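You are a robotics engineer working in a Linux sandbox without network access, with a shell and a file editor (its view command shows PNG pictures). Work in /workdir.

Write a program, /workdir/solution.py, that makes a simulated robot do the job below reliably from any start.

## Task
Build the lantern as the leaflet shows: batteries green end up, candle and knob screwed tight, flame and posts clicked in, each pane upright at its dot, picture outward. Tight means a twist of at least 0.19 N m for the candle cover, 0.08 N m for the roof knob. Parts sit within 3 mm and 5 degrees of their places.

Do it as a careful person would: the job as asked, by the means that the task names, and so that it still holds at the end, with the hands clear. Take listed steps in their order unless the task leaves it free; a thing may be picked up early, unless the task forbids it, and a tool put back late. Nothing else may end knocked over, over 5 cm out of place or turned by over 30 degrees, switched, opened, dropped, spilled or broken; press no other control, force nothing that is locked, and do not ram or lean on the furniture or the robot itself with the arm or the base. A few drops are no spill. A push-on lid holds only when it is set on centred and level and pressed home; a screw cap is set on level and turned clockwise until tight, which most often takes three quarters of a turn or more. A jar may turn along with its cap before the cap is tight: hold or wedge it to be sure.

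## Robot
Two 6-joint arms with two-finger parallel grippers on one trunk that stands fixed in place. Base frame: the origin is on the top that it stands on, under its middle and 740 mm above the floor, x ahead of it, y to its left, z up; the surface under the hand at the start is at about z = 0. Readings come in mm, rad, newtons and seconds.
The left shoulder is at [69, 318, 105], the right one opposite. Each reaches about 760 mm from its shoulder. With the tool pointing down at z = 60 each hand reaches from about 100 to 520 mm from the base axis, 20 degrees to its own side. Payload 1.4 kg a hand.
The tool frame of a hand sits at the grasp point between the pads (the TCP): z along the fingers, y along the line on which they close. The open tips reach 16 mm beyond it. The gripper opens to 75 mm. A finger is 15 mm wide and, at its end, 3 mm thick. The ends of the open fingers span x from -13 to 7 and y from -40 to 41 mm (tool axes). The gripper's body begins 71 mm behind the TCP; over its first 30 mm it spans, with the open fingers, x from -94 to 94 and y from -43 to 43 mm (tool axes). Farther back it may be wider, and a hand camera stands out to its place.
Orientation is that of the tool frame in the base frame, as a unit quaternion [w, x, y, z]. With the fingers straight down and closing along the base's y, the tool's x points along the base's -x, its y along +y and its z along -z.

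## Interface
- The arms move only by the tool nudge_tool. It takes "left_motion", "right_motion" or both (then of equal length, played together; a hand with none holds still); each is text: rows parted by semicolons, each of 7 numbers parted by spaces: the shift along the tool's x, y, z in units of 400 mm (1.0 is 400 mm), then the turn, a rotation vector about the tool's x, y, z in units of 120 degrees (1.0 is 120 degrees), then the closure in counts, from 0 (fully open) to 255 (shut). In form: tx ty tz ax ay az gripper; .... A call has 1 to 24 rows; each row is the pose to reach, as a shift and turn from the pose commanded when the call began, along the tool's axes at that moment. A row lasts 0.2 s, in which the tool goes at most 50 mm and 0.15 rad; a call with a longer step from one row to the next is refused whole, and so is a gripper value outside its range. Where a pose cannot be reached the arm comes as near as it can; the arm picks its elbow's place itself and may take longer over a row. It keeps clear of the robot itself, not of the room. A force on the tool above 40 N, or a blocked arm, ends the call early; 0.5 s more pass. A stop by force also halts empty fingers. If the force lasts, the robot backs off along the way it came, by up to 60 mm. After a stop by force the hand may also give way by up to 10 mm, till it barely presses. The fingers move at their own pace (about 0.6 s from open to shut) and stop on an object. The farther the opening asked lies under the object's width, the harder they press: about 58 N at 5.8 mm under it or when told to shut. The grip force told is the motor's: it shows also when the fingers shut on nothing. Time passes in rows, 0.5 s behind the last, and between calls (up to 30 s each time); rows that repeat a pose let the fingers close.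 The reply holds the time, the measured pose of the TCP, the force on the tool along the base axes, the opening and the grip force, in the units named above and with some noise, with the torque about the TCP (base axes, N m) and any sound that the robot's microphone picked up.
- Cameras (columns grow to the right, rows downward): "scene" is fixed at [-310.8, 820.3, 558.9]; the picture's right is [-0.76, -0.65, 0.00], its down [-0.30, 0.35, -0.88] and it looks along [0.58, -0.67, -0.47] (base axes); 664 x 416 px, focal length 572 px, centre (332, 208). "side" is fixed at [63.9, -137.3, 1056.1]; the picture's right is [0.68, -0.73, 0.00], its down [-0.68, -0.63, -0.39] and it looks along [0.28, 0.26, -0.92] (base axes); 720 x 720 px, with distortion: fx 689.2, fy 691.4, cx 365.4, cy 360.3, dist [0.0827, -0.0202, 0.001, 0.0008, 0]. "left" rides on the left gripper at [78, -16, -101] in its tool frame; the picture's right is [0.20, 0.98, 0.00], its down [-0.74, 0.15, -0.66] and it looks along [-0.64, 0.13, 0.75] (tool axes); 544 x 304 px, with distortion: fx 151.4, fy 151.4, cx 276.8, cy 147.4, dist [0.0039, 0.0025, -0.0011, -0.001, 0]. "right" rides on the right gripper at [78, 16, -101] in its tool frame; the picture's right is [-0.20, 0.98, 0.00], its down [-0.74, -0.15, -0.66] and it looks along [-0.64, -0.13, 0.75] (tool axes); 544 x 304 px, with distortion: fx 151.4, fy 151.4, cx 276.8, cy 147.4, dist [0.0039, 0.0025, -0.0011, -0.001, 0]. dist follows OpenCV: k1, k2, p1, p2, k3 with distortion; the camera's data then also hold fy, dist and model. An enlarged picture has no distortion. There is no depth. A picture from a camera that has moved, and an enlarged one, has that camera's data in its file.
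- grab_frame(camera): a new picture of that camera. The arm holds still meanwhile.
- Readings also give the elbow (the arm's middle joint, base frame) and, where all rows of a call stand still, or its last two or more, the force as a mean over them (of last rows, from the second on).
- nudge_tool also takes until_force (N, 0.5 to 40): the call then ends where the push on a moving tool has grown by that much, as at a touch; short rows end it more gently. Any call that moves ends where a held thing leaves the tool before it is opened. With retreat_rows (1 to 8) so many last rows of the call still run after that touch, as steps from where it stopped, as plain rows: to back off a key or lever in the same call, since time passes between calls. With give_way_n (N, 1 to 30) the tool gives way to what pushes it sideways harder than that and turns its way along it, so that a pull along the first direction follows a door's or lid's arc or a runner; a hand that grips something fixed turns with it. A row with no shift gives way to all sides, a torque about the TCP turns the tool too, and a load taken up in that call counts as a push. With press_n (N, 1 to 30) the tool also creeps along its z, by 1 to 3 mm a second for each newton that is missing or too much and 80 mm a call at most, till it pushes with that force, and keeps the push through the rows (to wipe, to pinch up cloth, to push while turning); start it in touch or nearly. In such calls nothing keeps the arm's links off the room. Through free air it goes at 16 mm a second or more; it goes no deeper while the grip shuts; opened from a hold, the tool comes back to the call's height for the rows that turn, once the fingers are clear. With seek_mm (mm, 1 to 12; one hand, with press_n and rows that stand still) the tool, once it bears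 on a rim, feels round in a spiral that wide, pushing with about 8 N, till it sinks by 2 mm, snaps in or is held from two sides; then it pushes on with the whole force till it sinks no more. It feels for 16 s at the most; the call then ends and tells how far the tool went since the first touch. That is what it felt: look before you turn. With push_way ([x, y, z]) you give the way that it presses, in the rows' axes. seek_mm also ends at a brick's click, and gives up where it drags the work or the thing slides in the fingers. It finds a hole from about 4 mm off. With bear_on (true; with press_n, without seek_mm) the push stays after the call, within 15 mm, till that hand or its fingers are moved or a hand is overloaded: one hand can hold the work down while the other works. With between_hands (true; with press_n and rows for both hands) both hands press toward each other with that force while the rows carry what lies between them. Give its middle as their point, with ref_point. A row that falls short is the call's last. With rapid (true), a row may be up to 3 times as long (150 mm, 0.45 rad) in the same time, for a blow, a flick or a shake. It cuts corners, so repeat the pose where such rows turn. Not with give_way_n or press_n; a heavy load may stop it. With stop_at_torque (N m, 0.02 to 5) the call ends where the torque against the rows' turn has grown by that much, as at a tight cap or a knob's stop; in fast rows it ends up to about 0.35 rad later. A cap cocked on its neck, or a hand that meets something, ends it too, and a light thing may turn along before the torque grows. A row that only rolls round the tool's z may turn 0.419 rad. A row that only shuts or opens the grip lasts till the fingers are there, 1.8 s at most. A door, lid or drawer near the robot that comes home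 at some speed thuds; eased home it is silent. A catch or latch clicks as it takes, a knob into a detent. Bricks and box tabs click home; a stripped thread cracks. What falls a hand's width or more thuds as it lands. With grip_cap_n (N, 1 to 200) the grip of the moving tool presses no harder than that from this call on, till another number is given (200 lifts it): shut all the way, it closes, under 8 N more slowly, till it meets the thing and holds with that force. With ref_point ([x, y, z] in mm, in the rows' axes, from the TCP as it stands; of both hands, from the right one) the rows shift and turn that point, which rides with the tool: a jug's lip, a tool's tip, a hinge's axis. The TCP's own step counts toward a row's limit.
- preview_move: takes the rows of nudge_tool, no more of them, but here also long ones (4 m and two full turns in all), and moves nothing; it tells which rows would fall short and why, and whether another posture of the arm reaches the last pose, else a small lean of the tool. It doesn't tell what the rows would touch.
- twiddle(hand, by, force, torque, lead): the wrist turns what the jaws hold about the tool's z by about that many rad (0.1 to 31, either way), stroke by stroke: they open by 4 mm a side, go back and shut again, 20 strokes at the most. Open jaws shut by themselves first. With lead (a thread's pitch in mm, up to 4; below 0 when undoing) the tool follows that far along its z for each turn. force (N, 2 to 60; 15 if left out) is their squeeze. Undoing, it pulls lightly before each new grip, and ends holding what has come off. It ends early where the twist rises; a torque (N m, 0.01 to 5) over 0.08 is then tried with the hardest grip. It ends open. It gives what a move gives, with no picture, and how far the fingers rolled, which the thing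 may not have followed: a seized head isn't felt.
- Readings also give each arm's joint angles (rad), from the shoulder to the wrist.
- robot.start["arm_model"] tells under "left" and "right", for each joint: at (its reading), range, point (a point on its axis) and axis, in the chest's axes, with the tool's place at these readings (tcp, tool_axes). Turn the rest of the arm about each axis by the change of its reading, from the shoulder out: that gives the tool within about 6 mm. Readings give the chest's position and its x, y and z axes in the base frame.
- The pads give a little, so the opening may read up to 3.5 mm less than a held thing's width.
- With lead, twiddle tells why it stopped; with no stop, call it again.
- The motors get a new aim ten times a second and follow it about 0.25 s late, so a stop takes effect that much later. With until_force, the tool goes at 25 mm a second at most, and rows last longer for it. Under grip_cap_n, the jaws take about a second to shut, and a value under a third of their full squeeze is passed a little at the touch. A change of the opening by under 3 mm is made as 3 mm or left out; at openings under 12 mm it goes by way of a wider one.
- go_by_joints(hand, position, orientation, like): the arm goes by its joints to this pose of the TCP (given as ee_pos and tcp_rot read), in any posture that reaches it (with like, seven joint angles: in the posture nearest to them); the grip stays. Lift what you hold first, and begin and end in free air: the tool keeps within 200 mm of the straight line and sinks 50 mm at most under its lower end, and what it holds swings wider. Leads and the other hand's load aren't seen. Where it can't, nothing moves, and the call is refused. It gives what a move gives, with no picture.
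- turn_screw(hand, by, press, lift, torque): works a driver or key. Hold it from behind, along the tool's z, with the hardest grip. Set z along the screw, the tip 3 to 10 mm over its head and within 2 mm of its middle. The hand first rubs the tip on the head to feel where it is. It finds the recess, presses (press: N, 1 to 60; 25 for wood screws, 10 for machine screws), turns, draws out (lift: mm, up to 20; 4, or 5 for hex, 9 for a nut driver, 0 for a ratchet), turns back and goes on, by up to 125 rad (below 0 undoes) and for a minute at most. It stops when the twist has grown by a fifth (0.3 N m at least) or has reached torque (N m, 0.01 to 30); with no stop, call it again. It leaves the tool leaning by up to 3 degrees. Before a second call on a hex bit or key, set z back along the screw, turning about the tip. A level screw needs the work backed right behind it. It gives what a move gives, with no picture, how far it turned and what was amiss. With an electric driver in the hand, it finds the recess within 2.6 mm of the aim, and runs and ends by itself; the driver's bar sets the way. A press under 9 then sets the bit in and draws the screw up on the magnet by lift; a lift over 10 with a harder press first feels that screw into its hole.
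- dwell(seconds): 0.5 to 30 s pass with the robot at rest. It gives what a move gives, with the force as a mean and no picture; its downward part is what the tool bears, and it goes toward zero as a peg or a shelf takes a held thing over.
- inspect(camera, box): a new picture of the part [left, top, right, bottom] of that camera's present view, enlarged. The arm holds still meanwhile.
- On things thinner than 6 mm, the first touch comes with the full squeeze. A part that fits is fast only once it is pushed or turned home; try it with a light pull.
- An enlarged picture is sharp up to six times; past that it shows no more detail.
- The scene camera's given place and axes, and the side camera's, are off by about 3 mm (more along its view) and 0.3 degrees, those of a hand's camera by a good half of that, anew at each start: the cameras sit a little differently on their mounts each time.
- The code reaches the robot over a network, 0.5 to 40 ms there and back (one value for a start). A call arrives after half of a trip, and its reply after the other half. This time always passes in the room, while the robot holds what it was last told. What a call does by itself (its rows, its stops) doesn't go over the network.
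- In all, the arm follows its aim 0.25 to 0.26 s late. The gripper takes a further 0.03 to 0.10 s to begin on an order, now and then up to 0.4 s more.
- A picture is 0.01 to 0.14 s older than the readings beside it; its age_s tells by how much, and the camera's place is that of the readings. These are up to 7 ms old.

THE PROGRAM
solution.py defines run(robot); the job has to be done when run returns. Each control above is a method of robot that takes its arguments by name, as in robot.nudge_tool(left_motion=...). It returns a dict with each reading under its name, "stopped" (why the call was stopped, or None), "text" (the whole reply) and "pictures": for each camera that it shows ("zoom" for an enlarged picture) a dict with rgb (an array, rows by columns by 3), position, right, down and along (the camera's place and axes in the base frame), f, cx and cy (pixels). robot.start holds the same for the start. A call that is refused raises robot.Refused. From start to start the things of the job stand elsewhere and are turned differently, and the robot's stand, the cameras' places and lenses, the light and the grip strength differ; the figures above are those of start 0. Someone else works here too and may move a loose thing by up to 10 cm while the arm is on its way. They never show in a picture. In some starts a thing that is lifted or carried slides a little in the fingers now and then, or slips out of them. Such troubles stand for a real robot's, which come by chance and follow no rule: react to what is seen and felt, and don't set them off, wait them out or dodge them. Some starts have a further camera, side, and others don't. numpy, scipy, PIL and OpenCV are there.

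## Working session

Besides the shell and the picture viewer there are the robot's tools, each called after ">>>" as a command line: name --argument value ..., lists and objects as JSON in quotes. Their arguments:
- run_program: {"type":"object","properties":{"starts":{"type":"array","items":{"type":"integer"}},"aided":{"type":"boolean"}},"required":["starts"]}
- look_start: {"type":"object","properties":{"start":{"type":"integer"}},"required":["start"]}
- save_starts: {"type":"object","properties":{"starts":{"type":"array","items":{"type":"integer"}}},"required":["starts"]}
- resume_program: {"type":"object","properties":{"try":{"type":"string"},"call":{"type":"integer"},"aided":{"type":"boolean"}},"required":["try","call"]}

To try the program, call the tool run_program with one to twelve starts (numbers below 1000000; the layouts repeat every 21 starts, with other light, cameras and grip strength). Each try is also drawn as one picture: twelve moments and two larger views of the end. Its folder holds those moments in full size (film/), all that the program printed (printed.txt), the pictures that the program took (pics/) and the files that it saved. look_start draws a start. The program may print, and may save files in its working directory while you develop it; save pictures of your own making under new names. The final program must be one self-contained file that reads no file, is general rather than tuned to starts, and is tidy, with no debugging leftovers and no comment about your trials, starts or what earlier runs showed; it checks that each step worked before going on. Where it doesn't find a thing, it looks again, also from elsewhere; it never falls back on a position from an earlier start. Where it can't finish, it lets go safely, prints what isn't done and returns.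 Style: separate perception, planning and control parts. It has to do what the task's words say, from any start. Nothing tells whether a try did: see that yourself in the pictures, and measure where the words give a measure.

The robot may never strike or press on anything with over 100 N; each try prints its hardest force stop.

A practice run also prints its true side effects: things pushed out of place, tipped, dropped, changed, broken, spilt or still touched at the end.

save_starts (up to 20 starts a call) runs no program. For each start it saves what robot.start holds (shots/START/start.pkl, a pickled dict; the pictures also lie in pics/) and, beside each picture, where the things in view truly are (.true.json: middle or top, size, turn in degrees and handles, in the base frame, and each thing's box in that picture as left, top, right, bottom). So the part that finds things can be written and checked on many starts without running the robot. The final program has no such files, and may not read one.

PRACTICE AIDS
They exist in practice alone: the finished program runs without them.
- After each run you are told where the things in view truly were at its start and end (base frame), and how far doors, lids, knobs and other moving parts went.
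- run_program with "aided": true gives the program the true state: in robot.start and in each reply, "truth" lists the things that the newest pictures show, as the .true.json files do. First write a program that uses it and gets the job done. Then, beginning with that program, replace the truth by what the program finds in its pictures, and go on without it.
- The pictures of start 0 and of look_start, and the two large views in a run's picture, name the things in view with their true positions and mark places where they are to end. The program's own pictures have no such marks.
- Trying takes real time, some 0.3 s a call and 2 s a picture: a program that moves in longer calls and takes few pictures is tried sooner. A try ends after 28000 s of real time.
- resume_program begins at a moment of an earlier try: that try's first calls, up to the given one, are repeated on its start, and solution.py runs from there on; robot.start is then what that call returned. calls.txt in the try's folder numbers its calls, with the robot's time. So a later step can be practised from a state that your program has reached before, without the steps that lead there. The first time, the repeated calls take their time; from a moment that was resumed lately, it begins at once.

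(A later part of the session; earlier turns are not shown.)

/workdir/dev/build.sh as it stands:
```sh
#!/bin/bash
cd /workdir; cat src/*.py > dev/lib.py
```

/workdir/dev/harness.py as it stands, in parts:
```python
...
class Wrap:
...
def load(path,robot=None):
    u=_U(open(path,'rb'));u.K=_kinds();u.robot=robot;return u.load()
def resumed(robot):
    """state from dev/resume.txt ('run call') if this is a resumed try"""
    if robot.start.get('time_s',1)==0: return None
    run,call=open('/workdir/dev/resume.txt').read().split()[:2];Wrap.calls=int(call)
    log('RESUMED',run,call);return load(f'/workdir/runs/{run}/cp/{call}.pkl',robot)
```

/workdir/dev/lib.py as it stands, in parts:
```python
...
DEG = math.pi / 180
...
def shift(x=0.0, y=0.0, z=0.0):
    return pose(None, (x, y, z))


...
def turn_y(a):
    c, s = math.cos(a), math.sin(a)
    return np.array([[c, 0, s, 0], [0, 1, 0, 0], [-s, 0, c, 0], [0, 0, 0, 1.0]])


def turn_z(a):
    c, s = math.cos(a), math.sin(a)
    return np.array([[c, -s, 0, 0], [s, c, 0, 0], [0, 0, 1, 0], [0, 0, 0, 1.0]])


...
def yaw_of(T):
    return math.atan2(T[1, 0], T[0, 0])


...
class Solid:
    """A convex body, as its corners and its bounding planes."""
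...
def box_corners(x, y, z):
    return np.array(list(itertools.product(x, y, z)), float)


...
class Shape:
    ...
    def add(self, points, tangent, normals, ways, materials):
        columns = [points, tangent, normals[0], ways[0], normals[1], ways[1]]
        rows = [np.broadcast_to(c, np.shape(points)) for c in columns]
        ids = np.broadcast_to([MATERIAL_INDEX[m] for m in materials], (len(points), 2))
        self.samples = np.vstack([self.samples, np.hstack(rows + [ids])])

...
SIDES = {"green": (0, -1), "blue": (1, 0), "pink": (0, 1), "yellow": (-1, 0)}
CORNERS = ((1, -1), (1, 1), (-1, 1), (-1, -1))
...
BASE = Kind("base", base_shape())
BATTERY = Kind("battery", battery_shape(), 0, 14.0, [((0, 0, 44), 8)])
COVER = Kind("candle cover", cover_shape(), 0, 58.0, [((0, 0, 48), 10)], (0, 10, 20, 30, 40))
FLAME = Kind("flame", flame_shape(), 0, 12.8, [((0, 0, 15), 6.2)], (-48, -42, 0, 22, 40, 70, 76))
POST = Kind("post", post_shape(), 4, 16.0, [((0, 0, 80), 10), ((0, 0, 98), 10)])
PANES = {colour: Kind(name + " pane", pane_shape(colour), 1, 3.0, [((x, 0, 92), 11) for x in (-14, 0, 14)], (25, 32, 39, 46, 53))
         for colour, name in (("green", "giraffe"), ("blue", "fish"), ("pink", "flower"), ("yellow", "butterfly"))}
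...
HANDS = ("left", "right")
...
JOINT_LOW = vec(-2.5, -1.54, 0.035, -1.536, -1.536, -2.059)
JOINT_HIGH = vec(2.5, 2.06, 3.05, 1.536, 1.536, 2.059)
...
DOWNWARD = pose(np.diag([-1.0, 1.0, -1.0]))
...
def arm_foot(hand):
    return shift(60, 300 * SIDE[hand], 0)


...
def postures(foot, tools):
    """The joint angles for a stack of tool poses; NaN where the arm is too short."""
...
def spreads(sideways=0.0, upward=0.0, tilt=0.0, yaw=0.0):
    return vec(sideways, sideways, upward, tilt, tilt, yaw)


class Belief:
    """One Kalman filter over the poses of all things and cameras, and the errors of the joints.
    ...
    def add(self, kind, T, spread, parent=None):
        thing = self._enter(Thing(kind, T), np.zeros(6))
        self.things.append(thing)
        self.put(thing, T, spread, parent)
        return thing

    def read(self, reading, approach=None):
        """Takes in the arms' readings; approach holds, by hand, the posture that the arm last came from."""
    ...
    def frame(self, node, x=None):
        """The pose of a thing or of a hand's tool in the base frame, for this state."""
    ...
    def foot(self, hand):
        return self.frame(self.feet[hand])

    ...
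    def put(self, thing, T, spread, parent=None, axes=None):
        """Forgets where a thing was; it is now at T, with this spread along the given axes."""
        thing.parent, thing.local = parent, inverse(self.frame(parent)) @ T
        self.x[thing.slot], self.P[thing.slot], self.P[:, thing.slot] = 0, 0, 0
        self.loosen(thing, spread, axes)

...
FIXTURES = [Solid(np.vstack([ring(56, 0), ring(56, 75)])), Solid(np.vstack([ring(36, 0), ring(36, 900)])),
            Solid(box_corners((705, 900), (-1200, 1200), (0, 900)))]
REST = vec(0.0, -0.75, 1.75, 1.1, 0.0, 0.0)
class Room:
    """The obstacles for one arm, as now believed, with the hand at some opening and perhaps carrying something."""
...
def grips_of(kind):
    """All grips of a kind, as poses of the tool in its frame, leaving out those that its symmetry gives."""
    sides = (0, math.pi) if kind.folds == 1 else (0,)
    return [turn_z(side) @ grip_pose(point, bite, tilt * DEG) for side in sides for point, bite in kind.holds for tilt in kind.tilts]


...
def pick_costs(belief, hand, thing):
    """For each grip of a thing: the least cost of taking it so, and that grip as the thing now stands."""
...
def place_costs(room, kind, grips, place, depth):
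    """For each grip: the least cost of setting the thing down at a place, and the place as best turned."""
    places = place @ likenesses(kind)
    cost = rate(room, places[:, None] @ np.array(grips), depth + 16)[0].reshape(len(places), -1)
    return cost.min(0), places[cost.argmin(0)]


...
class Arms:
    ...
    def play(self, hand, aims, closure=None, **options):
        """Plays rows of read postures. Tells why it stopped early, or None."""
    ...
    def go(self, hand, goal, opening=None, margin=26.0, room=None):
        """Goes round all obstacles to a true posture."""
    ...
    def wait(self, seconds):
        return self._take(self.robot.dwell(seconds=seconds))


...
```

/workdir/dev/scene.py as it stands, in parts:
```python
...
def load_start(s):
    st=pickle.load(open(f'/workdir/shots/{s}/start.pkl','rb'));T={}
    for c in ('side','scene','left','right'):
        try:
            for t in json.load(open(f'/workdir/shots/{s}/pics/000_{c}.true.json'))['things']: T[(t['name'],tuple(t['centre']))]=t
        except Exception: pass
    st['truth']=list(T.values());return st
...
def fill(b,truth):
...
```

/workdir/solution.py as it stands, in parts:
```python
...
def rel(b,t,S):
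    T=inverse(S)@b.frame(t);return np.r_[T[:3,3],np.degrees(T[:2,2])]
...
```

```bash
cd /workdir && cat solution.py dev/exp_cover.py dev/harness.py dev/scene.py dev/t5.py dev/lg dev/draw.py dev/sheet.py dev/shapes.py dev/vz.py
```

```text
import sys;sys.path.insert(0,'/workdir/dev')
from lib import *
import lib,harness,scene
from harness import log,checkpoint
class S: pass
lib.FIXTURES.append(Solid(np.vstack([box_corners((550,900),(-900,900),(0,)),box_corners((640,900),(-900,900),(330,))])))
def setup(robot):
    b=Belief(robot.start);eyes=Eyes(robot,b);arms=Arms(robot,b)
    for h in HANDS:
        arms.anchor(h);q=b.posture(h);arms.follow(h,[q-vec(0,.5,0,0,0,0),REST])
    T={}
    for c in('scene','side'):
        v=eyes.whole(c);T.update({(t['name'],tuple(t['centre'])):t for t in robot.truth})
    th=scene.fill(b,T.values())
    th[KNOB]=[b.add(KNOB,standing(320,-143),spreads(3,.1,.002,.01))];th[BAR]=[b.add(BAR,standing(263,-88,0,-1.585),spreads(3,.1,.002,.02))]
    def grey(name):
        lens=eyes.lenses[name];v=eyes.whole(name);g=np.array([[x,y,0.] for x in range(60,540,10) for y in range(-400,400,10)]);px=v.project(apply(inverse(eyes.eye(name)),g))[eyes.sees(name,g)]
        lens.grey=np.log(np.median(sample(v.rgb,px),0)+8);log(name,np.exp(lens.grey)-8,len(px))
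    grey('scene');grey('side');done=set()
    base=th[BASE][0];big=[base]+th[ROOF]+th[FRAME]+th[COVER]
    for c in('scene','side'):
        for t in big: eyes.look([c],[t],apply(b.frame(t),t.kind.corners))
    def visit(h,t,things,az,el,d):
        P=apply(b.frame(t),t.kind.middle);want=d*vec(math.cos(az)*math.cos(el),math.sin(az)*math.cos(el),math.sin(el))
        q=viewpoint(eyes,h,[P],lambda o:(np.linalg.norm(o-want,axis=1)/60)**2,Room(b,h),ignore=[t],margin=45)
        arms.go(h,q,margin=45)
        if h not in done: grey(h);done.add(h)
        for u in things: eyes.look([h],[u],apply(b.frame(u),u.kind.corners),margin=12+3*b.doubt(u,b.cameras[h],P)[:3].max())
    for h in HANDS:
        s=SIDE[h]
        for k,(az,el,d) in enumerate(((2.2*s,1.0,330),(1.2*s,1.1,300),(2*s,.7,300))):
            visit(h,base,[base],az,el,d)
            F=b.frame(h)
            if k<2: eyes.study(eyes.close_up(h,apply(F,box_corners((-20,7),(-55,55),(-30,16))),5),b.fingers[h].values())
        if h=='right':
            for az,el,d in((-2.2,.9,200),(3.1,.5,200),(-1.3,.4,180)): visit(h,th[KNOB][0],th[KNOB],az,el,d)
            for az,el,d in((-2.2,.5,200),(3.1,.4,200)): visit(h,th[FRAME][0],th[FRAME],az,el,d)
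        arms.go(h,REST)
    return b,eyes,arms,th

def rel(b,t,S):
    T=inverse(S)@b.frame(t);return np.r_[T[:3,3],np.degrees(T[:2,2])]
def tr(robot,name): return [(t['centre'],t['tilt'],t['foot_top_z']) for t in robot.truth or [] if name in t['name']]
def run(robot):
    robot=harness.Wrap(robot);harness.SAVE['views']=True
    st=harness.resumed(robot)
    if st is None:
        st=setup(robot);checkpoint(st,'setup')
    b,eyes,arms,th=st;base=th[BASE][0];w=Worker(b,eyes,arms)
    def grab(t,seat):
        c,h,g=plan_transfer(b,t,b.frame(seat.parent)@seat.local,seat.depth);log('plan',c,h,np.degrees(math.acos(-g[2,2])))
        w.pick(t,h,g);log('inhand',twist_of(t.local@g));return h,w.approach(t,seat)
    def leave(t,seat,h):
        arms.relax(h);arms.set_opening(h,release_for(t.kind));b.put(t,b.frame(seat.parent)@seat.local,spreads(.3,1,.02,0),seat.parent)
        arms.line(h,shift(0,0,35)@b.frame(h));w.study_joint([h,OTHER[h]],t,seat);log('left at',w.offset(t,seat))
    t=th[COVER][0];h=th['h'];seat=th['seat'];total=0
    def truth():
        eyes.whole('side');return [(x['centre'],x['yaw']) for x in robot.truth if x['name'] in('lantern base','candle cover')]
    def back():
        arms.relax(h);b.loosen(base,spreads(2,0,0,.08));w.study_joint([OTHER[h],h],t,seat);log('height',w.offset(t,seat));g=inverse(t.local)
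        arms.set_opening(h,75);b.hand_over(t,base);C=b.frame(t)[:3,3]
        tools=w.arc(h,C,4,Room(b,h));log('back',len(tools)*.1)
        w.swing(h,tools,C);w.study_joint([OTHER[h],h],t,seat);arms.line(h,shift(*(b.frame(t)[:3,3]-C))@tools[-1],keep=.5);arms.set_opening(h,0)
        b.put(t,squeezed(b.frame(t),b.frame(h),inverse(b.frame(t))@b.frame(h)),spreads(.7,.7,.01),h)
    def stroke(a,n):
        C=b.frame(t)[:3,3];tools=w.arc(h,C,-a,Room(b,h,ignore=[t,base]+th[BATTERY]));w.swing(h,tools,C,n);log('turned',len(tools)*.1,'lag',(arms.aim[h]-b.q[h])*1e3,truth());return len(tools)*.1
    stroke(4,3);back();stroke(4,3);back();stroke(3.3,3);back();checkpoint(st,'nearly')
    for k in range(9): stroke(.31,1)
    back();checkpoint(st,'stop')
    for n,tw in((6,.2),(6,.3),(6,.3),(10,.3),(10,.4),(10,.4),(10,.5),(15,.5),(15,.6),(15,.8),(20,.8),(20,1.),(25,1.3),(25,1.6)):
        y=b.frame(h);arms.press(h,b.frame(t)[:3,3],n,tw);log(n,tw,'rot',np.degrees(rotvec_of(b.frame(h)@inverse(y))),truth())
    arms.relax(h)
import sys;sys.path.insert(0,'/workdir/dev')
from lib import *
import lib,harness,scene
from harness import log,checkpoint
class S: pass
lib.FIXTURES.append(Solid(np.vstack([box_corners((550,900),(-900,900),(0,)),box_corners((640,900),(-900,900),(330,))])))
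def setup(robot):
    b=Belief(robot.start);eyes=Eyes(robot,b);arms=Arms(robot,b)
    for h in HANDS:
        arms.anchor(h);q=b.posture(h);arms.follow(h,[q-vec(0,.5,0,0,0,0),REST])
    T={}
    for c in('scene','side'):
        v=eyes.whole(c);T.update({(t['name'],tuple(t['centre'])):t for t in robot.truth})
    th=scene.fill(b,T.values())
    th[KNOB]=[b.add(KNOB,standing(320,-143),spreads(3,.1,.002,.01))];th[BAR]=[b.add(BAR,standing(263,-88,0,-1.585),spreads(3,.1,.002,.02))]
    def grey(name):
        lens=eyes.lenses[name];v=eyes.whole(name);g=np.array([[x,y,0.] for x in range(60,540,10) for y in range(-400,400,10)]);px=v.project(apply(inverse(eyes.eye(name)),g))[eyes.sees(name,g)]
        lens.grey=np.log(np.median(sample(v.rgb,px),0)+8);log(name,np.exp(lens.grey)-8,len(px))
    grey('scene');grey('side');done=set()
    base=th[BASE][0];big=[base]+th[ROOF]+th[FRAME]+th[COVER]
    for c in('scene','side'):
        for t in big: eyes.look([c],[t],apply(b.frame(t),t.kind.corners))
    def visit(h,t,things,az,el,d):
        P=apply(b.frame(t),t.kind.middle);want=d*vec(math.cos(az)*math.cos(el),math.sin(az)*math.cos(el),math.sin(el))
        q=viewpoint(eyes,h,[P],lambda o:(np.linalg.norm(o-want,axis=1)/60)**2,Room(b,h),ignore=[t],margin=45)
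        arms.go(h,q,margin=45)
        if h not in done: grey(h);done.add(h)
        for u in things: eyes.look([h],[u],apply(b.frame(u),u.kind.corners),margin=12+3*b.doubt(u,b.cameras[h],P)[:3].max())
    for h in HANDS:
        s=SIDE[h]
        for k,(az,el,d) in enumerate(((2.2*s,1.0,330),(1.2*s,1.1,300),(2*s,.7,300))):
            visit(h,base,[base],az,el,d)
            F=b.frame(h)
            if k<2: eyes.study(eyes.close_up(h,apply(F,box_corners((-20,7),(-55,55),(-30,16))),5),b.fingers[h].values())
        if h=='right':
            for az,el,d in((-2.2,.9,200),(3.1,.5,200),(-1.3,.4,180)): visit(h,th[KNOB][0],th[KNOB],az,el,d)
            for az,el,d in((-2.2,.5,200),(3.1,.4,200)): visit(h,th[FRAME][0],th[FRAME],az,el,d)
        arms.go(h,REST)
    return b,eyes,arms,th

def rel(b,t,S):
    T=inverse(S)@b.frame(t);return np.r_[T[:3,3],np.degrees(T[:2,2])]
def tr(robot,name): return [(t['centre'],t['tilt'],t['foot_top_z']) for t in robot.truth or [] if name in t['name']]
def run(robot):
    robot=harness.Wrap(robot);harness.SAVE['views']=True
    st=harness.resumed(robot)
    if st is None:
        st=setup(robot);checkpoint(st,'setup')
    b,eyes,arms,th=st;base=th[BASE][0];w=Worker(b,eyes,arms)
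    def grab(t,seat):
        c,h,g=plan_transfer(b,t,b.frame(seat.parent)@seat.local,seat.depth);log('plan',c,h,np.degrees(math.acos(-g[2,2])))
        w.pick(t,h,g);log('inhand',twist_of(t.local@g));return h,w.approach(t,seat)
    def leave(t,seat,h):
        arms.relax(h);arms.set_opening(h,release_for(t.kind));b.put(t,b.frame(seat.parent)@seat.local,spreads(.3,1,.02,0),seat.parent)
        arms.line(h,shift(0,0,35)@b.frame(h));w.study_joint([h,OTHER[h]],t,seat);log('left at',w.offset(t,seat))
    for t,x in zip(th[BATTERY],(0,-1,1)):
        if t.parent: continue
        h,seat=grab(t,Seat(base,shift(x*CELL_PITCH,0,24),14))
        assert w.enter(t,seat)
        arms.line(h,w.tool_for(t,seat,-3),step=4);log('home',w.offset(t,seat))
        leave(t,seat,h);checkpoint(st,'battery')
    t=th[COVER][0]
    h,seat=grab(t,Seat(base,shift(0,0,24),51));w.enter(t,seat)
    seat.depth=14;arms.line(h,w.tool_for(t,seat,20),step=8);w.enter(t,seat)
    arms.line(h,w.tool_for(t,seat,-2),step=3);w.study_joint([h,OTHER[h],'side'],t,seat);log('on',w.offset(t,seat),tr(robot,'cover'),tr(robot,'base'))
    th['h']=h;th['seat']=seat;checkpoint(st,'cover on')
"""dev: logging wrappers, checkpoints"""
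import os,pickle,time,sys,copy
import numpy as np,cv2
import lib
from draw import draw
np.set_printoptions(precision=2,suppress=True,linewidth=220)
LOG=open('log.txt','a');T0=time.time()
def log(*a):
    print(*a,file=LOG);LOG.flush()
class Wrap:
    calls=0;sim=0
    def __init__(s,r,n=0): s.r=r;s.start=r.start;s.Refused=r.Refused;Wrap.calls=n;s.truth=None
    def __getattr__(s,name):
        f=getattr(s.r,name)
        def g(**k):
            Wrap.calls+=1
            out=f(**k)
            if out.get('truth'): s.truth=out['truth']
            if 'time_s' in out: Wrap.sim=out['time_s']
            if name not in('inspect','grab_frame'):
                h=k.get('hand') or ('left' if 'left_motion' in k else 'right');rows=k.get(h+'_motion','').count(';')+1
                txt=' | '.join(l for l in out['text'].split('\n') if l.strip() and not l.startswith(('stops so far','left_','right_','time_s','chest','left joints','right joints')))
                log(f"  c{Wrap.calls} t{Wrap.sim:.1f} {name} {h} rows{rows}",{a:b for a,b in k.items() if a not in('left_motion','right_motion','hand','position','orientation')} or '','pos',out[h+'_ee_pos'],'F',out[h+'_force'],'M',out[h+'_ft_torque'],'w',out[h+'_width'],out[h+'_grip_force'],'STOP '+out['stopped'] if out['stopped'] else '',txt[:400])
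            return out
        return g
lib.trace=lambda *a:log('    ',*[np.array(x) if isinstance(x,tuple) else x for x in a])
KEEP=[];SAVE={'views':False,'pics':True}
_fit=lib.Eyes.fit;_study=lib.Eyes.study;N=[0];FITS=[]
def fit(self,view,things):
    f,K=_fit(self,view,things);FITS.append((f,list(things)));return f,K
def study(self,view,things,*a,**k):
    FITS.clear();out=_study(self,view,things,*a,**k)
    if FITS:
        N[0]+=1;f,th=FITS[-1];name=f'{Wrap.calls:04d}_{N[0]:03d}'
        log(f'  v{name} {view.camera} f{view.focal[0]:.0f}',' '.join(f'{t.kind.name}:{s:.2f}' for t,s in out.items()),'n',FITS[0][0].counts,'chi %.1f'%(f.x@f.x))
        if SAVE['pics']:
            os.makedirs('dbg',exist_ok=True);ims=[draw(g,1.3)[0] for g in([FITS[0][0]])];cv2.imwrite(f'dbg/{name}.jpg',ims[0])
        if SAVE['views']:
            os.makedirs('views',exist_ok=True);f,th=FITS[0];v=copy.copy(view);v.rgb=v.rgb.astype(np.uint8)
            pickle.dump((v,[(t.kind.name,T,s,c,sc) for t,T,s,c,sc in zip(th,f.places(f.x),f.support,f.counts,f.screens(f.x))]),open(f'views/{name}.pkl','wb'))
    return out
lib.Eyes.fit=fit;lib.Eyes.study=study

# ---- checkpoints
import io
def _kinds():
    K={k.name:k for k in vars(lib).values() if isinstance(k,lib.Kind)};K.update({k.name:k for k in lib.PANES.values()})
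    K.update({f'finger{s}':k for s,k in lib.FINGER_KINDS.items()});return K
class _P(pickle.Pickler):
    def persistent_id(s,o):
        if isinstance(o,lib.Kind): return next(n for n,k in s.K.items() if k is o)
        if isinstance(o,Wrap): return '#robot'
class _U(pickle.Unpickler):
    def persistent_load(s,n): return s.robot if n=='#robot' else s.K[n]
def checkpoint(state,label):
    os.makedirs('cp',exist_ok=True)
    with open(f'cp/{Wrap.calls}.pkl','wb') as f:
        p=_P(f);p.K=_kinds();p.dump(state)
    log(f'=== CP {Wrap.calls} t{Wrap.sim:.0f} real{time.time()-T0:.0f} cpu{time.process_time():.0f} {label}')
def load(path,robot=None):
    u=_U(open(path,'rb'));u.K=_kinds();u.robot=robot;return u.load()
def resumed(robot):
    """state from dev/resume.txt ('run call') if this is a resumed try"""
    if robot.start.get('time_s',1)==0: return None
    run,call=open('/workdir/dev/resume.txt').read().split()[:2];Wrap.calls=int(call)
    log('RESUMED',run,call);return load(f'/workdir/runs/{run}/cp/{call}.pkl',robot)
"""dev: fill a belief from truth."""
import json,pickle
from lib import *
def load_start(s):
    st=pickle.load(open(f'/workdir/shots/{s}/start.pkl','rb'));T={}
    for c in ('side','scene','left','right'):
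        try:
            for t in json.load(open(f'/workdir/shots/{s}/pics/000_{c}.true.json'))['things']: T[(t['name'],tuple(t['centre']))]=t
        except Exception: pass
    st['truth']=list(T.values());return st
KINDS={'lantern base':BASE,'battery':BATTERY,'candle cover':COVER,'flame tip':FLAME,'lantern post':POST,'top frame':FRAME,'lantern roof':ROOF,**{k.name:k for k in PANES.values()}}
def truth_pose(t):
    k=KINDS[t['name']];x,y,z=t['centre'];a=t['yaw']*DEG;z0=t['foot_top_z'][0]
    if k is FLAME and t['tilt']>45: return k,shift(x,y,6.4)@turn_z(a)@turn_y(-89*DEG)@shift(0,0,-17)
    if k is POST: z0=z0-POST.low[2]
    return k,standing(x,y,z0,a)
def fill(b,truth):
    out={}
    for t in truth:
        if t['name'] not in KINDS: continue
        k,T=truth_pose(t);loose=k is POST or k in PANES.values()
        out.setdefault(k,[]).append(b.add(k,T,spreads(1.5 if loose else .5,.7 if loose else .1,.04 if loose else .002,.015)))
    if POST in out:
        ps=[b.frame(p) for p in out[POST]];c=np.mean([p[:3,3] for p in ps],0);d=ps[-1][:3,3]-ps[0][:3,3]
        out[POST_RACK]=[b.add(POST_RACK,standing(c[0],c[1],0,math.atan2(d[1],d[0])),spreads(2,.1,.002,.02))]
    ps=[b.frame(out[k][0]) for k in PANES.values() if k in out]
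    if len(ps)==4:
        c=np.mean([p[:3,3] for p in ps],0);out[PANE_RACK]=[b.add(PANE_RACK,standing(c[0],c[1],0,yaw_of(ps[0])),spreads(2,.1,.002,.02))]
    return out
class Fake:
    def __init__(s,st): s.start=st
from scene import *
import lib,time
lib.FIXTURES.append(Solid(np.vstack([box_corners((560,900),(-900,900),(0,)),box_corners((660,900),(-900,900),(330,))])))
def tiltof(g): return round(math.degrees(math.acos(np.clip(-g[2,2],-1,1))))
for s in range(21):
    st=load_start(s);b=Belief(st);th=fill(b,st['truth']);base=th[BASE][0];B=b.frame(base);out=[];t0=time.time()
    if FRAME in th: F=b.frame(th[FRAME][0]);b.add(STAND,standing(F[0,3],F[1,3],0,yaw_of(F)),spreads())
    def do(t,local,depth):
        c,h,g=plan_transfer(b,t,B@local,depth);out.append(f'{t.kind.name[:4]}:{h[0]}{tiltof(g)}/{c:.1f}');b.put(t,B@local,spreads(),base)
    for t,x in zip(th.get(BATTERY,[]),(0,-1,1)): do(t,shift(x*CELL_PITCH,0,24),14)
    for t in th.get(COVER,[]): do(t,shift(0,0,24),52)
    for t in th.get(FLAME,[]): do(t,shift(0,0,79),7)
    for t,(x,y) in zip(th[POST],CORNERS): do(t,shift(48*x,48*y,24),12)
    for k,c in enumerate(SIDES):
        for t in th.get(PANES[c],[]): do(t,turn_z(k*math.pi/2)@shift(0,-48,24),110)
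    for t in th.get(FRAME,[]): do(t,shift(0,0,134),7)
    for t in th.get(ROOF,[]): do(t,shift(0,0,136.6),6)
    print(s,' '.join(out),'%.0fs'%(time.time()-t0))
#!/bin/bash
# last run's log
d=$(ls -d /workdir/runs/* | tail -1); sed 's/  */ /g; s/nudge_tool //' $d/log.txt | cut -c1-${1:-230}
import cv2,numpy as np
def draw(fit,scale=1.5,gamma=0.75):
    ims={}
    for t in fit.traces:
        v=t.view
        if id(v) not in ims:
            im=(255*(np.clip(v.rgb[:,:,::-1],0,255)/255)**gamma).astype(np.uint8);ims[id(v)]=cv2.resize(im,None,fx=scale,fy=scale,interpolation=cv2.INTER_CUBIC)
        im=ims[id(v)];met=getattr(t,'met',np.zeros(t.count,bool))
        for p,m in zip(t.pixels,met):
            cv2.circle(im,tuple(((p+.5)*scale*8-4).astype(int)),10,(0,255,0) if m else (0,0,255),-1,cv2.LINE_AA,3)
    return list(ims.values())
import sys,cv2,numpy as np
def sheet(imgs,cols,out,labels=None,scale=1.0):
    ims=[]
    for i,im in enumerate(imgs):
        if isinstance(im,str): im=cv2.imread(im)
        if im is None: continue
        if scale!=1: im=cv2.resize(im,None,fx=scale,fy=scale,interpolation=cv2.INTER_CUBIC if scale>1 else cv2.INTER_AREA)
        im=im.copy()
        if labels: cv2.putText(im,str(labels[i]),(5,20),0,0.6,(0,255,255),2)
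        ims.append(im)
    h=max(i.shape[0] for i in ims); w=max(i.shape[1] for i in ims)
    rows=(len(ims)+cols-1)//cols
    S=np.zeros((rows*h,cols*w,3),np.uint8)
    for k,im in enumerate(ims):
        S[k//cols*h:k//cols*h+im.shape[0],k%cols*w:k%cols*w+im.shape[1]]=im
    cv2.imwrite(out,S)
if __name__=='__main__':
    sheet(sys.argv[4:],int(sys.argv[2]),sys.argv[1],[s[-22:] for s in sys.argv[4:]],float(sys.argv[3]))
import sys,glob,pickle,inspect
from lib import *
import lib
from refine import refine
from draw import draw
from sheet import sheet
def views(name,pat='/workdir/runs/*/views/*.pkl',least=.3,limit=60):
    out=[]
    for p in sorted(glob.glob(pat)):
        v,L=pickle.load(open(p,'rb'))
        for k,(n,T,s,c,sc) in enumerate(L):
            if name in n and s>=least and c>=8 and np.isfinite(T).all():
                v.rgb=v.rgb.astype(np.float32);out.append((v,T,sc,k,p))
    return out[::max(1,len(out)//limit)]
def tune(name,make,fixed=(),pat='/workdir/runs/*/views/*.pkl',sg=(1,1,1,.01,.01,.01),show=6,iters=5,start={},psig=2,pick=None,least=.3):
    par={k:p.default for k,p in inspect.signature(make).parameters.items() if p.default is not inspect._empty};par.update(start)
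    V=[x for x in views(name,pat,least) if pick is None or pick(x)];sg=np.array(sg)
    groups=[(lambda S,v=v,T=T,sc=sc:Fit([(v,S)],lambda x:[T@nudge_of(x*sg)],lambda x:[sc],6)) for v,T,sc,k,p in V]
    print(name,len(V));par,fits=refine(make,par,groups,iters,free=[n for n in par if n not in fixed],psig=psig)
    idx=np.argsort([-f.traces[0].scale.mean() if f.traces[0].count else 0 for f in fits])
    return par,[cv2.resize(draw(fits[i],1.2)[0],None,fx=min(1,544/fits[i].traces[0].view.width),fy=min(1,544/fits[i].traces[0].view.width)) for i in idx if fits[i].traces[0].view.camera!='side'][:show]
import json,cv2,numpy as np
def load(p):
    c=json.load(open(p.replace('.png','.json')));c['bgr']=cv2.imread(p);return c
def proj(c,P):
    R=np.array([c['right'],c['down'],c['along']]);X=(np.asarray(P,float)-c['position'])@R.T
    x,y=X[...,0]/X[...,2],X[...,1]/X[...,2]
    if 'dist' in c:
        k1,k2,p1,p2,k3=c['dist'];r=x*x+y*y;g=1+k1*r+k2*r*r+k3*r**3
        x,y=x*g+2*p1*x*y+p2*(r+2*x*x),y*g+p1*(r+2*y*y)+2*p2*x*y
    return np.stack([c['f']*x+c['cx']-.5,c.get('fy',c['f'])*y+c['cy']-.5],-1)
def rect(c,o,ex,ey,half,s,grid=10):
    u=np.arange(-half*s,half*s+1)/s;U,V=np.meshgrid(u,-u)
    P=np.array(o)+U[...,None]*ex+V[...,None]*ey;m=proj(c,P).astype(np.float32)
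    im=cv2.remap(c['bgr'],m[...,0],m[...,1],cv2.INTER_CUBIC)
    im=(255*(im/255.)**0.7).astype(np.uint8)
    if grid:
        ov=im.copy()
        for g in range(-(half//grid)*grid,half+1,grid):
            k=int((g+half)*s);cv2.line(ov,(k,0),(k,im.shape[0]),(255,255,0),1);cv2.line(ov,(0,k),(im.shape[0],k),(255,255,0),1)
        im=cv2.addWeighted(im,.75,ov,.25,0)
    return im
```

View /workdir/start0/pics/000_side.png

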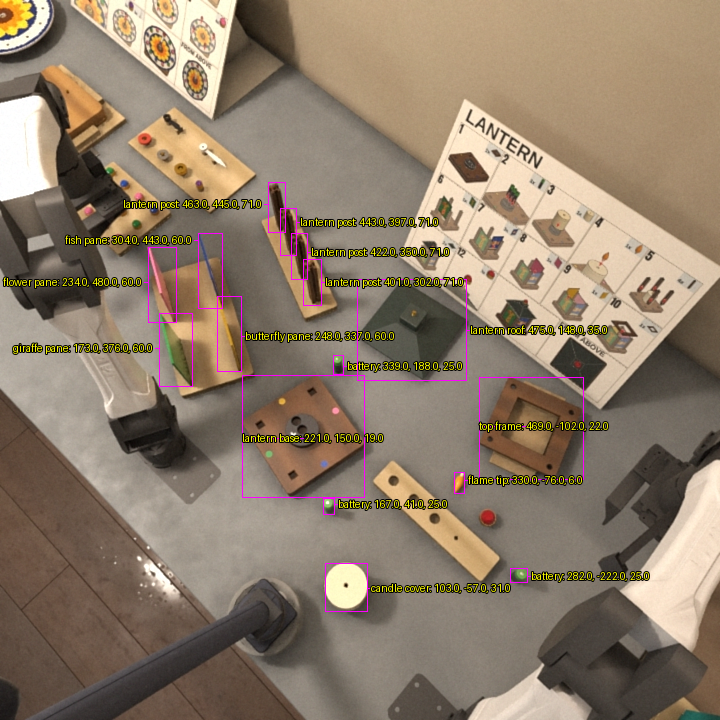

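View /workdir/start0/pics/000_scene.png

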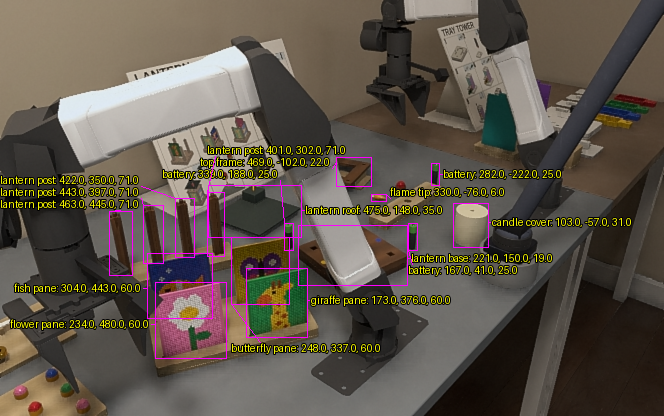

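```bash
cd /workdir/dev && cat > t6.py <<'E'
from scene import *
import lib,time
lib.FIXTURES.append(Solid(np.vstack([box_corners((560,900),(-900,900),(0,)),box_corners((660,900),(-900,900),(330,))])))
for s in range(21):
    st=load_start(s);b=Belief(st);th=fill(b,st['truth']);base=th[BASE][0];B=b.frame(base);out=[]
    for k in (BATTERY,COVER,FLAME,POST):
        for t in th.get(k,[]): b.put(t,shift(0,0,-500),spreads())
    for k,c in enumerate(SIDES):
        for t in th.get(PANES[c],[]):
            txt=''
            for h in HANDS:
                cost,g=pick_costs(b,h,t);cost=cost.reshape(2,3,5)[:,:,2:].min((1,2))
                if np.isfinite(cost).any(): txt+=h[0]+'/'.join('%.1f'%c if np.isfinite(c) else '-' for c in cost)+' '
            T=b.frame(t);out.append('%-19s'%txt);b.put(t,shift(0,0,-500),spreads())
    print('%2d'%s,B[:2,3].round(),'%4.0f'%(yaw_of(B)/DEG),T[:2,3].round(),'%4.0f'%(yaw_of(T)/DEG),'|'.join(out))
E
python3 t6.py; python3 - <<'E'
import json
t=json.load(open('/workdir/shots/0/pics/000_side.true.json'))
print({k:v for k,v in t.items() if k!='things'}); print(t['things'][0]); print([x for x in t['things'] if 'pane' in x['name']][0])
E
```

```text
 0 [221. 150.] -102 [248. 337.] -118 l-/0.2             |                   |l-/0.1             |l-/0.3             
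 1 [233. 188.]   -8 [370. 343.]  -96 l-/0.4             |                   |l-/0.2             |l-/0.4             
 2 [264. 161.]   75 [367. 355.]  -95 l-/0.3             |                   |l-/0.2             |l-/0.4             
 3 [276. 205.]  172 [337. 393.]  -70                    |                   |l-/0.3             |                   
 4 [307. -70.]  -90 [355.  99.]  -80 r-/0.1             |l0.3/-             |l0.3/- r-/0.1      |l0.2/- r-/0.2      
 5 [306. 183.]  -90 [358. 386.]  -94 l-/0.3             |                   |l-/0.2             |l-/0.3             
 6 [316. 129.] -119 [381. 330.]  -96 l-/0.5             |l-/2.7             |l-/0.2             |l-/0.6             
 7 [308. 174.]  -94 [381. 373.] -100 l-/0.3             |                   |l-/0.2             |l-/0.3             
 8 [ 254. -158.]   43 [368.  22.] -100 r-/0.1             |l0.3/-             |l0.3/- r-/0.1      |l0.2/- r-/0.1      
 9 [ 195. -146.]    7 [359.  38.]  -93 r-/0.1             |l0.3/-             |l0.3/- r-/0.1      |l0.2/- r-/0.1      
10 [186. -12.] -103 [314. 169.]  -96 r-/0.1             |                   |                   |l0.3/- r-/0.1      
11 [327. 105.]   88 [349. 381.]  -71                    |                   |l-/0.3             |l2.0/-             
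12 [230. 118.]  176 [278. 293.]  -88                    |                   |l-/0.3             |                   
13 [236. 214.]  -90 [331. 426.]  -64                    |                   |l-/0.3             |                   
14 [225. 174.]  -84 [277. 356.]  -84                    |                   |l-/0.2             |l-/1.7             
15 [292. -66.]  -82 [272. 117.]  -88 r-/0.1             |l0.5/-             |l1.7/- r-/0.1      |l0.2/- r-/0.1      
16 [322. 164.]  -93 [313. 369.] -110 l-/0.2             |                   |l-/0.1             |l-/0.2             
17 [ 307. -181.]  178 [319.  50.]  -66 r-/0.2             |l0.1/-             |l0.1/- r-/0.2      |l0.1/- r-/0.3      
18 [187. 144.]    7 [371. 358.]  -67                    |                   |l-/0.9             |l0.5/-             
19 [198.  24.] -100 [320. 223.]  -90 r-/0.1             |                   |l-/2.1             |l0.4/- r-/0.1      
20 [294. 166.]  -93 [304. 364.]  -65                    |                   |l-/0.6             |l0.9/-             
{'time_s': 0.0}
{'name': 'lantern base', 'centre': [221.0, 150.0, 19.0], 'size': [140.0, 140.0, 38.0], 'yaw': -102.0, 'tilt': 0, 'foot_top_z': [0.0, 38.0], 'box': [242, 375, 364, 497]}
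{'name': 'giraffe pane', 'centre': [173.0, 376.0, 60.0], 'size': [86.0, 3.0, 109.0], 'yaw': -118.0, 'tilt': 2, 'foot_top_z': [5.0, 114.0], 'box': [159, 313, 192, 386]}
```

```bash
cd /workdir/dev && cat > t7.py <<'E'
from lib import *
F=arm_foot('left')
print('   r',*['%5d'%r for r in range(150,560,40)])
for z in (170,185,200,210,220,230,240,250):
    row=[]
    for r in range(150,560,40):
        ts=np.arange(-10,70);tools=np.array([shift(60+r,300,z)@turn_y(-t*DEG)@DOWNWARD for t in ts]);Q=postures(F,tools)
        ok=(np.nan_to_num(np.minimum(Q-JOINT_LOW,JOINT_HIGH-Q).min(1),nan=-1)>.05)&(Q[:,2]>.4)
        row.append('%5s'%(ts[ok][0] if ok.any() else '-'))
    print(z,' ',*row)
print(JOINT_LOW,JOINT_HIGH)
import pickle
st=pickle.load(open('/workdir/shots/0/start.pkl','rb'));print([(j['range']) for j in st['arm_model']['left']['joints']] if 'joints' in st['arm_model']['left'] else st['arm_model']['left'])
E
python3 t7.py
```

```text
   r   150   190   230   270   310   350   390   430   470   510   550
170       6     2     1     2     4     7    10    15    20    28    36
185      11     7     5     6     7    10    13    17    23    30    38
200      16    11     9     9    10    13    16    20    25    32    40
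210      19    14    12    11    12    14    17    21    27    34    41
220      22    17    14    14    15    16    19    23    28    35    43
230      25    20    17    16    17    18    21    25    30    37    44
240      28    22    19    18    19    20    23    27    32    39    46
250      30    25    22    21    21    22    25    28    33    40    47
[-2.5   -1.54   0.035 -1.536 -1.536 -2.059] [2.5   2.06  3.05  1.536 1.536 2.059]
{'at': [-1.08176, 0.35849, 0.0, 1.41564, 1.36188, 1.57813, -1.07792], 'range': [[-2.58309, 3.01942], [-1.53589, 2.05949], [0.0, 0.0], [0.03491, 3.05433], [-1.53589, 1.53589], [0.03491, 3.10669], [-2.05949, 2.05949]], 'point': [[60.0, 300.0, -40.9], [69.4, 317.6, 0.0], [69.4, 317.6, 0.0], [112.9, 399.4, 247.3], [231.3, 621.9, 256.5], [250.1, 657.2, 182.8], [231.4, 622.6, 147.3]], 'axis': [[0.0, 0.0, -1.0], [-0.8828, 0.4697, 0.0], [0.0, 0.0, 0.0], [-0.8828, 0.4697, 0.0], [-0.8828, 0.4697, 0.0], [0.4697, 0.8828, 0.0055], [0.0039, -0.0083, 1.0]], 'slides': [False, False, False, False, False, False, False], 'tcp': [186.9, 623.5, 16.4], 'tool_axes': [[-1.0, -0.0039, 0.0038], [-0.0039, 1.0, 0.0083], [-0.0039, 0.0083, -1.0]]}
```

```bash
cd /workdir && python3 - <<'E'
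import re
p='src/c_parts.py';s=open(p).read()
s=s.replace("[((x, 0, 92), 11) for x in (-14, 0, 14)], (25, 32, 39, 46, 53))","[((x, 0, z), 11) for x in (-6, 6) for z in (68, 78, 88)], (16, 22, 28, 34, 41, 48))")
open(p,'w').write(s)
E
dev/build.sh; cd dev; cat > t6.py <<'E'
from scene import *
import lib,time
lib.FIXTURES.append(Solid(np.vstack([box_corners((560,900),(-900,900),(0,)),box_corners((660,900),(-900,900),(330,))])))
from multiprocessing import Pool
def one(s):
    st=load_start(s);b=Belief(st);th=fill(b,st['truth']);base=th[BASE][0];B=b.frame(base);out=[]
    for k in (BATTERY,COVER,FLAME):
        for t in th.get(k,[]): b.put(t,shift(0,0,-500),spreads())
    for t,(x,y) in zip(th[POST],CORNERS): b.put(t,B@shift(48*x,48*y,24),spreads(),base)
    for k,c in enumerate(SIDES):
        for t in th.get(PANES[c],[]):
            txt='';b.put(base,shift(0,0,-500),spreads());pc={h:pick_costs(b,h,t)[0] for h in HANDS};ok=np.zeros(24)+np.inf
            for a in range(24):
                b.put(base,B@turn_z(a*15*DEG),spreads())
                for h in HANDS:
                    if np.isfinite(pc[h]).any():
                        room=Room(b,h,12,ignore=[t],other=REST)
                        ok[a]=min(ok[a],(pc[h]+place_costs(room,t.kind,grips_of(t.kind),b.frame(base)@turn_z(k*math.pi/2)@shift(0,-48,24),102)[0]).min())
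            out.append(''.join('#' if v<1.5 else '+' if v<3 else '-' if v<99 else '.' for v in ok));b.put(t,b.frame(base)@turn_z(k*math.pi/2)@shift(0,-48,24),spreads(),base)
    return '%2d %-12s '%(s,B[:2,3].round())+' | '.join(out)
print('\n'.join(Pool(4).map(one,range(21))))
E
nproc; time OMP_NUM_THREADS=1 python3 t6.py
```

```text
2
 0 [221. 150.]  .............#######.... | .......+#####+.......... | .#######................ | ##.................+####
 1 [233. 188.]  --.....+######......---- | ..######................ | ##.................+#### | ..------.....+######....
 2 [264. 161.]  .+#######.....------.... | ##+.................#### | .............+#######... | ---....+#######....-----
 3 [276. 205.]  +++....-++++++-.....++++ | ...-----......+######... | ........#######......... | ..+#####+....-+#####+...
 4 [307. -70.]  ###+-............-###### | ................-######+ | .....-+++++######+...... | ###########+...........-
 5 [306. 183.]  .............+######+... | .......+######+......... | .########............... | ##+....-------.....+####
 6 [316. 129.]  ..--+++--.....+#######+. | ........-#######-....... | ..+#######+............. | ####+...--+++---....+###
 7 [308. 174.]  .............+#######... | .......+######+......... | .+#######............... | ###................+####
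 8 [ 254. -158.] ........+#######........ | .......-###............. | #####...............+### | ..............+########.
 9 [ 195. -146.] ............+#####+-.... | .........+#####......... | #########............... | ###...............+#####
10 [186. -12.]  ####..................+# | -....-+#####+...-+++++.. | +++++++...---++-.......- | ....######..+......-----
11 [327. 105.]  .+++++++-...+++##++-.... | ##....-------......+#### | ............+#######+... | #+....-+++++++-...+#####
12 [230. 118.]  ......-------........... | ............+######..... | ......#######+.......... | -++++++-....+#####+-....
13 [236. 214.]  ..+++++-.....-++++++.... | ........+####+.......--- | .+######................ | #+.....-++##++.....-++#+
14 [225. 174.]  ............-------..... | ......+#####+........... | +######................. | +.....-------.....+#####
15 [292. -66.]  ###+.............+###### | ................######+. | ..........+####++....... | ##########+............+
16 [322. 164.]  .............+#######... | .......+######+......... | .########............... | ###................+####
17 [ 307. -181.] ######+...............+# | .................+++++++ | ..........+#######+..... | ....+#######+...........
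18 [187. 144.]  .....-------.....+#####+ | +####+.....-------.....- | .....-------.....+#####+ | #####+.....-------.....+
19 [198.  24.]  #####--................# | -....-######+...-++++++- | ######+....-------.....+ | -...-######--.....--+++-
20 [294. 166.]  .+####++......------.... | --.....+######+....--++- | .+######+............... | +--...-#######+....--+++
real	0m9.039s
user	0m16.987s
sys	0m0.201s
```

```bash
cd /workdir/dev && python3 - <<'E'
from scene import *
from collections import defaultdict
D=defaultdict(set)
for s in range(39):
    for t in load_start(s)['truth']: D[t['name']].add((t['tilt'],tuple(t['foot_top_z'])))
for k,v in D.items(): print(k,sorted(v))
E
grep -v '^  v' /workdir/runs/018_start0/log.txt | tail -5 | cut -c1-400; head -c 1500 /workdir/runs/018_start0/calls.txt; ls /workdir/runs /workdir/runs/018_start0
```

```text
lantern base [(0, (0.0, 38.0))]
battery [(0, (0.0, 51.0))]
giraffe pane [(2, (5.0, 114.0)), (3, (5.0, 114.0))]
fish pane [(2, (5.0, 114.0)), (3, (5.0, 114.0))]
flower pane [(3, (5.0, 114.0))]
butterfly pane [(2, (5.0, 114.0)), (5, (5.0, 114.0))]
top frame [(0, (18.0, 26.0))]
lantern roof [(0, (0.0, 70.0))]
candle cover [(0, (0.0, 62.0))]
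flame tip [(0, (5.0, 39.0)), (89, (0.0, 13.0))]
lantern post [(0, (7.0, 136.0)), (8, (7.0, 137.0))]
  c270 t276.6 nudge_tool left rows8  pos [221.8, 140.8, 74.1] F [0.4, 1.1, 21.3] M [0.06, -0.11, 0.69] w 56.5 58.0  
25 1.3 rot [ 0.43  0.44 -3.46] [([226.0, 144.0, 19.0], 116.0), ([226.0, 144.0, 55.0], -94.0)]
  c272 t278.7 nudge_tool left rows8  pos [220.8, 139.6, 73.1] F [0.3, 0.4, 21.9] M [0.26, -0.1, 0.68] w 56.5 57.6  
25 1.6 rot [-0.05  0.04 -4.97] [([226.0, 142.0, 19.0], 111.0), ([226.0, 142.0, 55.0], -99.0)]
  c274 t280.1 nudge_tool left rows4  pos [222.8, 138.0, 77.9] F [-0.1, 2.8, 3.1] M [-0.03, 0.03, 0.03] w 56.5 57.9  
1 0.8 s go_by_joints
2 4.4 s nudge_tool
3 5.1 s go_by_joints
4 7.8 s nudge_tool
5 7.9 s grab_frame
6 7.9 s grab_frame
7 8.0 s grab_frame
8 8.0 s grab_frame
9 8.1 s inspect
10 8.1 s inspect
11 8.2 s inspect
12 8.3 s inspect
13 8.4 s inspect
14 8.5 s inspect
15 8.5 s inspect
16 11.9 s nudge_tool
17 11.9 s grab_frame
18 12.0 s inspect
19 12.1 s inspect
20 15.4 s nudge_tool
21 15.4 s inspect
22 15.5 s inspect
23 18.6 s nudge_tool
24 18.6 s inspect
25 21.0 s nudge_tool
26 24.3 s nudge_tool
27 24.3 s grab_frame
28 24.4 s inspect
29 24.4 s inspect
30 26.7 s nudge_tool
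31 26.8 s inspect
32 26.8 s inspect
33 30.9 s nudge_tool
34 30.9 s inspect
35 35.6 s nudge_tool
36 35.7 s inspect
37 39.8 s nudge_tool
38 39.8 s inspect
39 42.5 s nudge_tool
40 42.6 s inspect
41 45.8 s nudge_tool
42 45.9 s inspect
43 50.8 s nudge_tool
44 50.8 s inspect
45 54.1 s nudge_tool
46 56.1 s nudge_tool
47 56.2 s inspect
48 57.3 s nudge_tool
49 57.4 s inspect
50 58.3 s nudge_tool
51 58.4 s inspect
52 59.3 s nudge_tool
53 60.7 s nudge_tool
54 60.7 s inspect
55 63.9 s nudge_tool
56 63.9 s inspect
57 68.5 s nudge_tool
58 68.6 s inspect
59 68.7 s inspect
60 69.4 s nudge_tool
61 69.5 s inspect
62 69.6 s inspect
63 70.3 s nudge_tool
64 71.1 s nudge_tool
65 71.8 s nudge_tool
66 73.2 s nudge_tool
67 73.9 s nudge_tool
68 74.6 s nudge_tool
69 75.4 s nudge_tool
70 76.1 s nudge_tool
71 76.8 s nudge_tool
72 78.0 s nudge_tool
73 78.7 s nudge_tool
74 78.8 s inspect
75 78.9 s inspect
76 79.6 s nudge_tool
77 80.4 s nudge_tool
78/workdir/runs:
003_start1
004_start1
005_start1
006_start19
007_start36
008_start27
009_start5
010_start2
010_start5
011_start0
012_start0
013_start0
014_start0
015_start0
016_start0
017_start0
018_start0

/workdir/runs/018_start0:
calls.txt
cp
dbg
film
film.png
log.txt
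pics
printed.txt
solution.py
views
```

```bash
cd /workdir && cp solution.py dev/exp_screw.py && python3 - <<'E'
s=open('solution.py').read()
head=s[:s.index('def rel(')]
open('dev/aided.py','w').write(head)
open('solution.py','w').write('''import sys;sys.path.insert(0,'/workdir/dev')
from aided import *
import pickle
def run(robot):
    robot=harness.Wrap(robot)
    b,eyes,arms,th=harness.resumed(robot);rng=np.random.default_rng(0);D=[]
    for h,T in (('left',shift(230,150,130)@turn_z(-.6)@turn_y(-.2)@DOWNWARD),('right',shift(300,-50,200)@turn_z(.9)@turn_y(-.5)@DOWNWARD)):
        arms.go(h,postures(b.foot(h),T)[0]);q0=arms.aim[h].copy()
        for k in range(70):
            a0=arms.aim[h].copy();a=a0+rng.normal(0,.009,6)-.15*(a0-q0);n=(1,3,6)[k%3]
            arms.play(h,[a0+(a-a0)*s for s in np.arange(1,n+1)/n]);q1=b.q[h].copy()
            if k%10==9: arms.wait(2)
            D.append((h,n,a,q1,b.q[h].copy(),arms.reply[h+'_ee_pos'],arms.reply[h+'_tcp_rot']))
        arms.go(h,REST)
    pickle.dump(D,open('D.pkl','wb'))
''')
E
echo "011_start0 45" > dev/resume.txt
```

```text
(no output)
```

>>> resume_program --try "011_start0" --call 45 --aided true

```text
start 0: the program ran to its end; ended at 268 s after 158 calls; force stops 0; side effects: none; picture: runs/019_start0/film.png
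truly, at the start (base frame, mm): lantern base middle [221.0, 150.0, 19.0], turned -102.0 degrees; battery middle [282.0, -222.0, 25.0], turned -90.0 degrees; battery middle [339.0, 188.0, 25.0], turned -105.0 degrees; battery middle [167.0, 41.0, 25.0], turned -52.0 degrees; giraffe pane middle [173.0, 376.0, 60.0], turned -118.0 degrees; fish pane middle [304.0, 443.0, 60.0], turned -118.0 degrees; flower pane middle [234.0, 480.0, 60.0], turned -118.0 degrees; butterfly pane middle [248.0, 337.0, 60.0], turned -118.0 degrees; top frame middle [469.0, -102.0, 22.0], turned -74.0 degrees; lantern roof middle [475.0, 148.0, 35.0], turned -83.0 degrees; candle cover middle [103.0, -57.0, 31.0], turned -174.0 degrees; flame tip middle [330.0, -76.0, 6.0], turned 18.0 degrees; lantern post middle [463.0, 445.0, 71.0], turned -114.0 degrees; lantern post middle [443.0, 397.0, 71.0], turned -114.0 degrees; lantern post middle [422.0, 350.0, 71.0], turned -114.0 degrees; lantern post middle [401.0, 302.0, 71.0], turned -114.0 degrees
truly, at the end (base frame, mm): lantern base middle [221.0, 150.0, 19.0], turned -102.0 degrees; battery middle [282.0, -222.0, 25.0], turned -90.0 degrees; battery middle [339.0, 188.0, 25.0], turned -105.0 degrees; battery middle [167.0, 41.0, 25.0], turned -52.0 degrees; giraffe pane middle [173.0, 376.0, 60.0], turned -118.0 degrees; fish pane middle [304.0, 443.0, 60.0], turned -118.0 degrees; flower pane middle [234.0, 480.0, 60.0], turned -118.0 degrees; butterfly pane middle [248.0, 337.0, 60.0], turned -118.0 degrees; top frame middle [469.0, -102.0, 22.0], turned -74.0 degrees; lantern roof middle [475.0, 148.0, 35.0], turned -83.0 degrees; candle cover middle [103.0, -57.0, 31.0], turned -174.0 degrees; flame tip middle [330.0,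 -76.0, 6.0], turned 18.0 degrees; lantern post middle [463.0, 445.0, 71.0], turned -114.0 degrees; lantern post middle [443.0, 397.0, 71.0], turned -114.0 degrees; lantern post middle [422.0, 350.0, 71.0], turned -114.0 degrees; lantern post middle [401.0, 302.0, 71.0], turned -114.0 degrees
```

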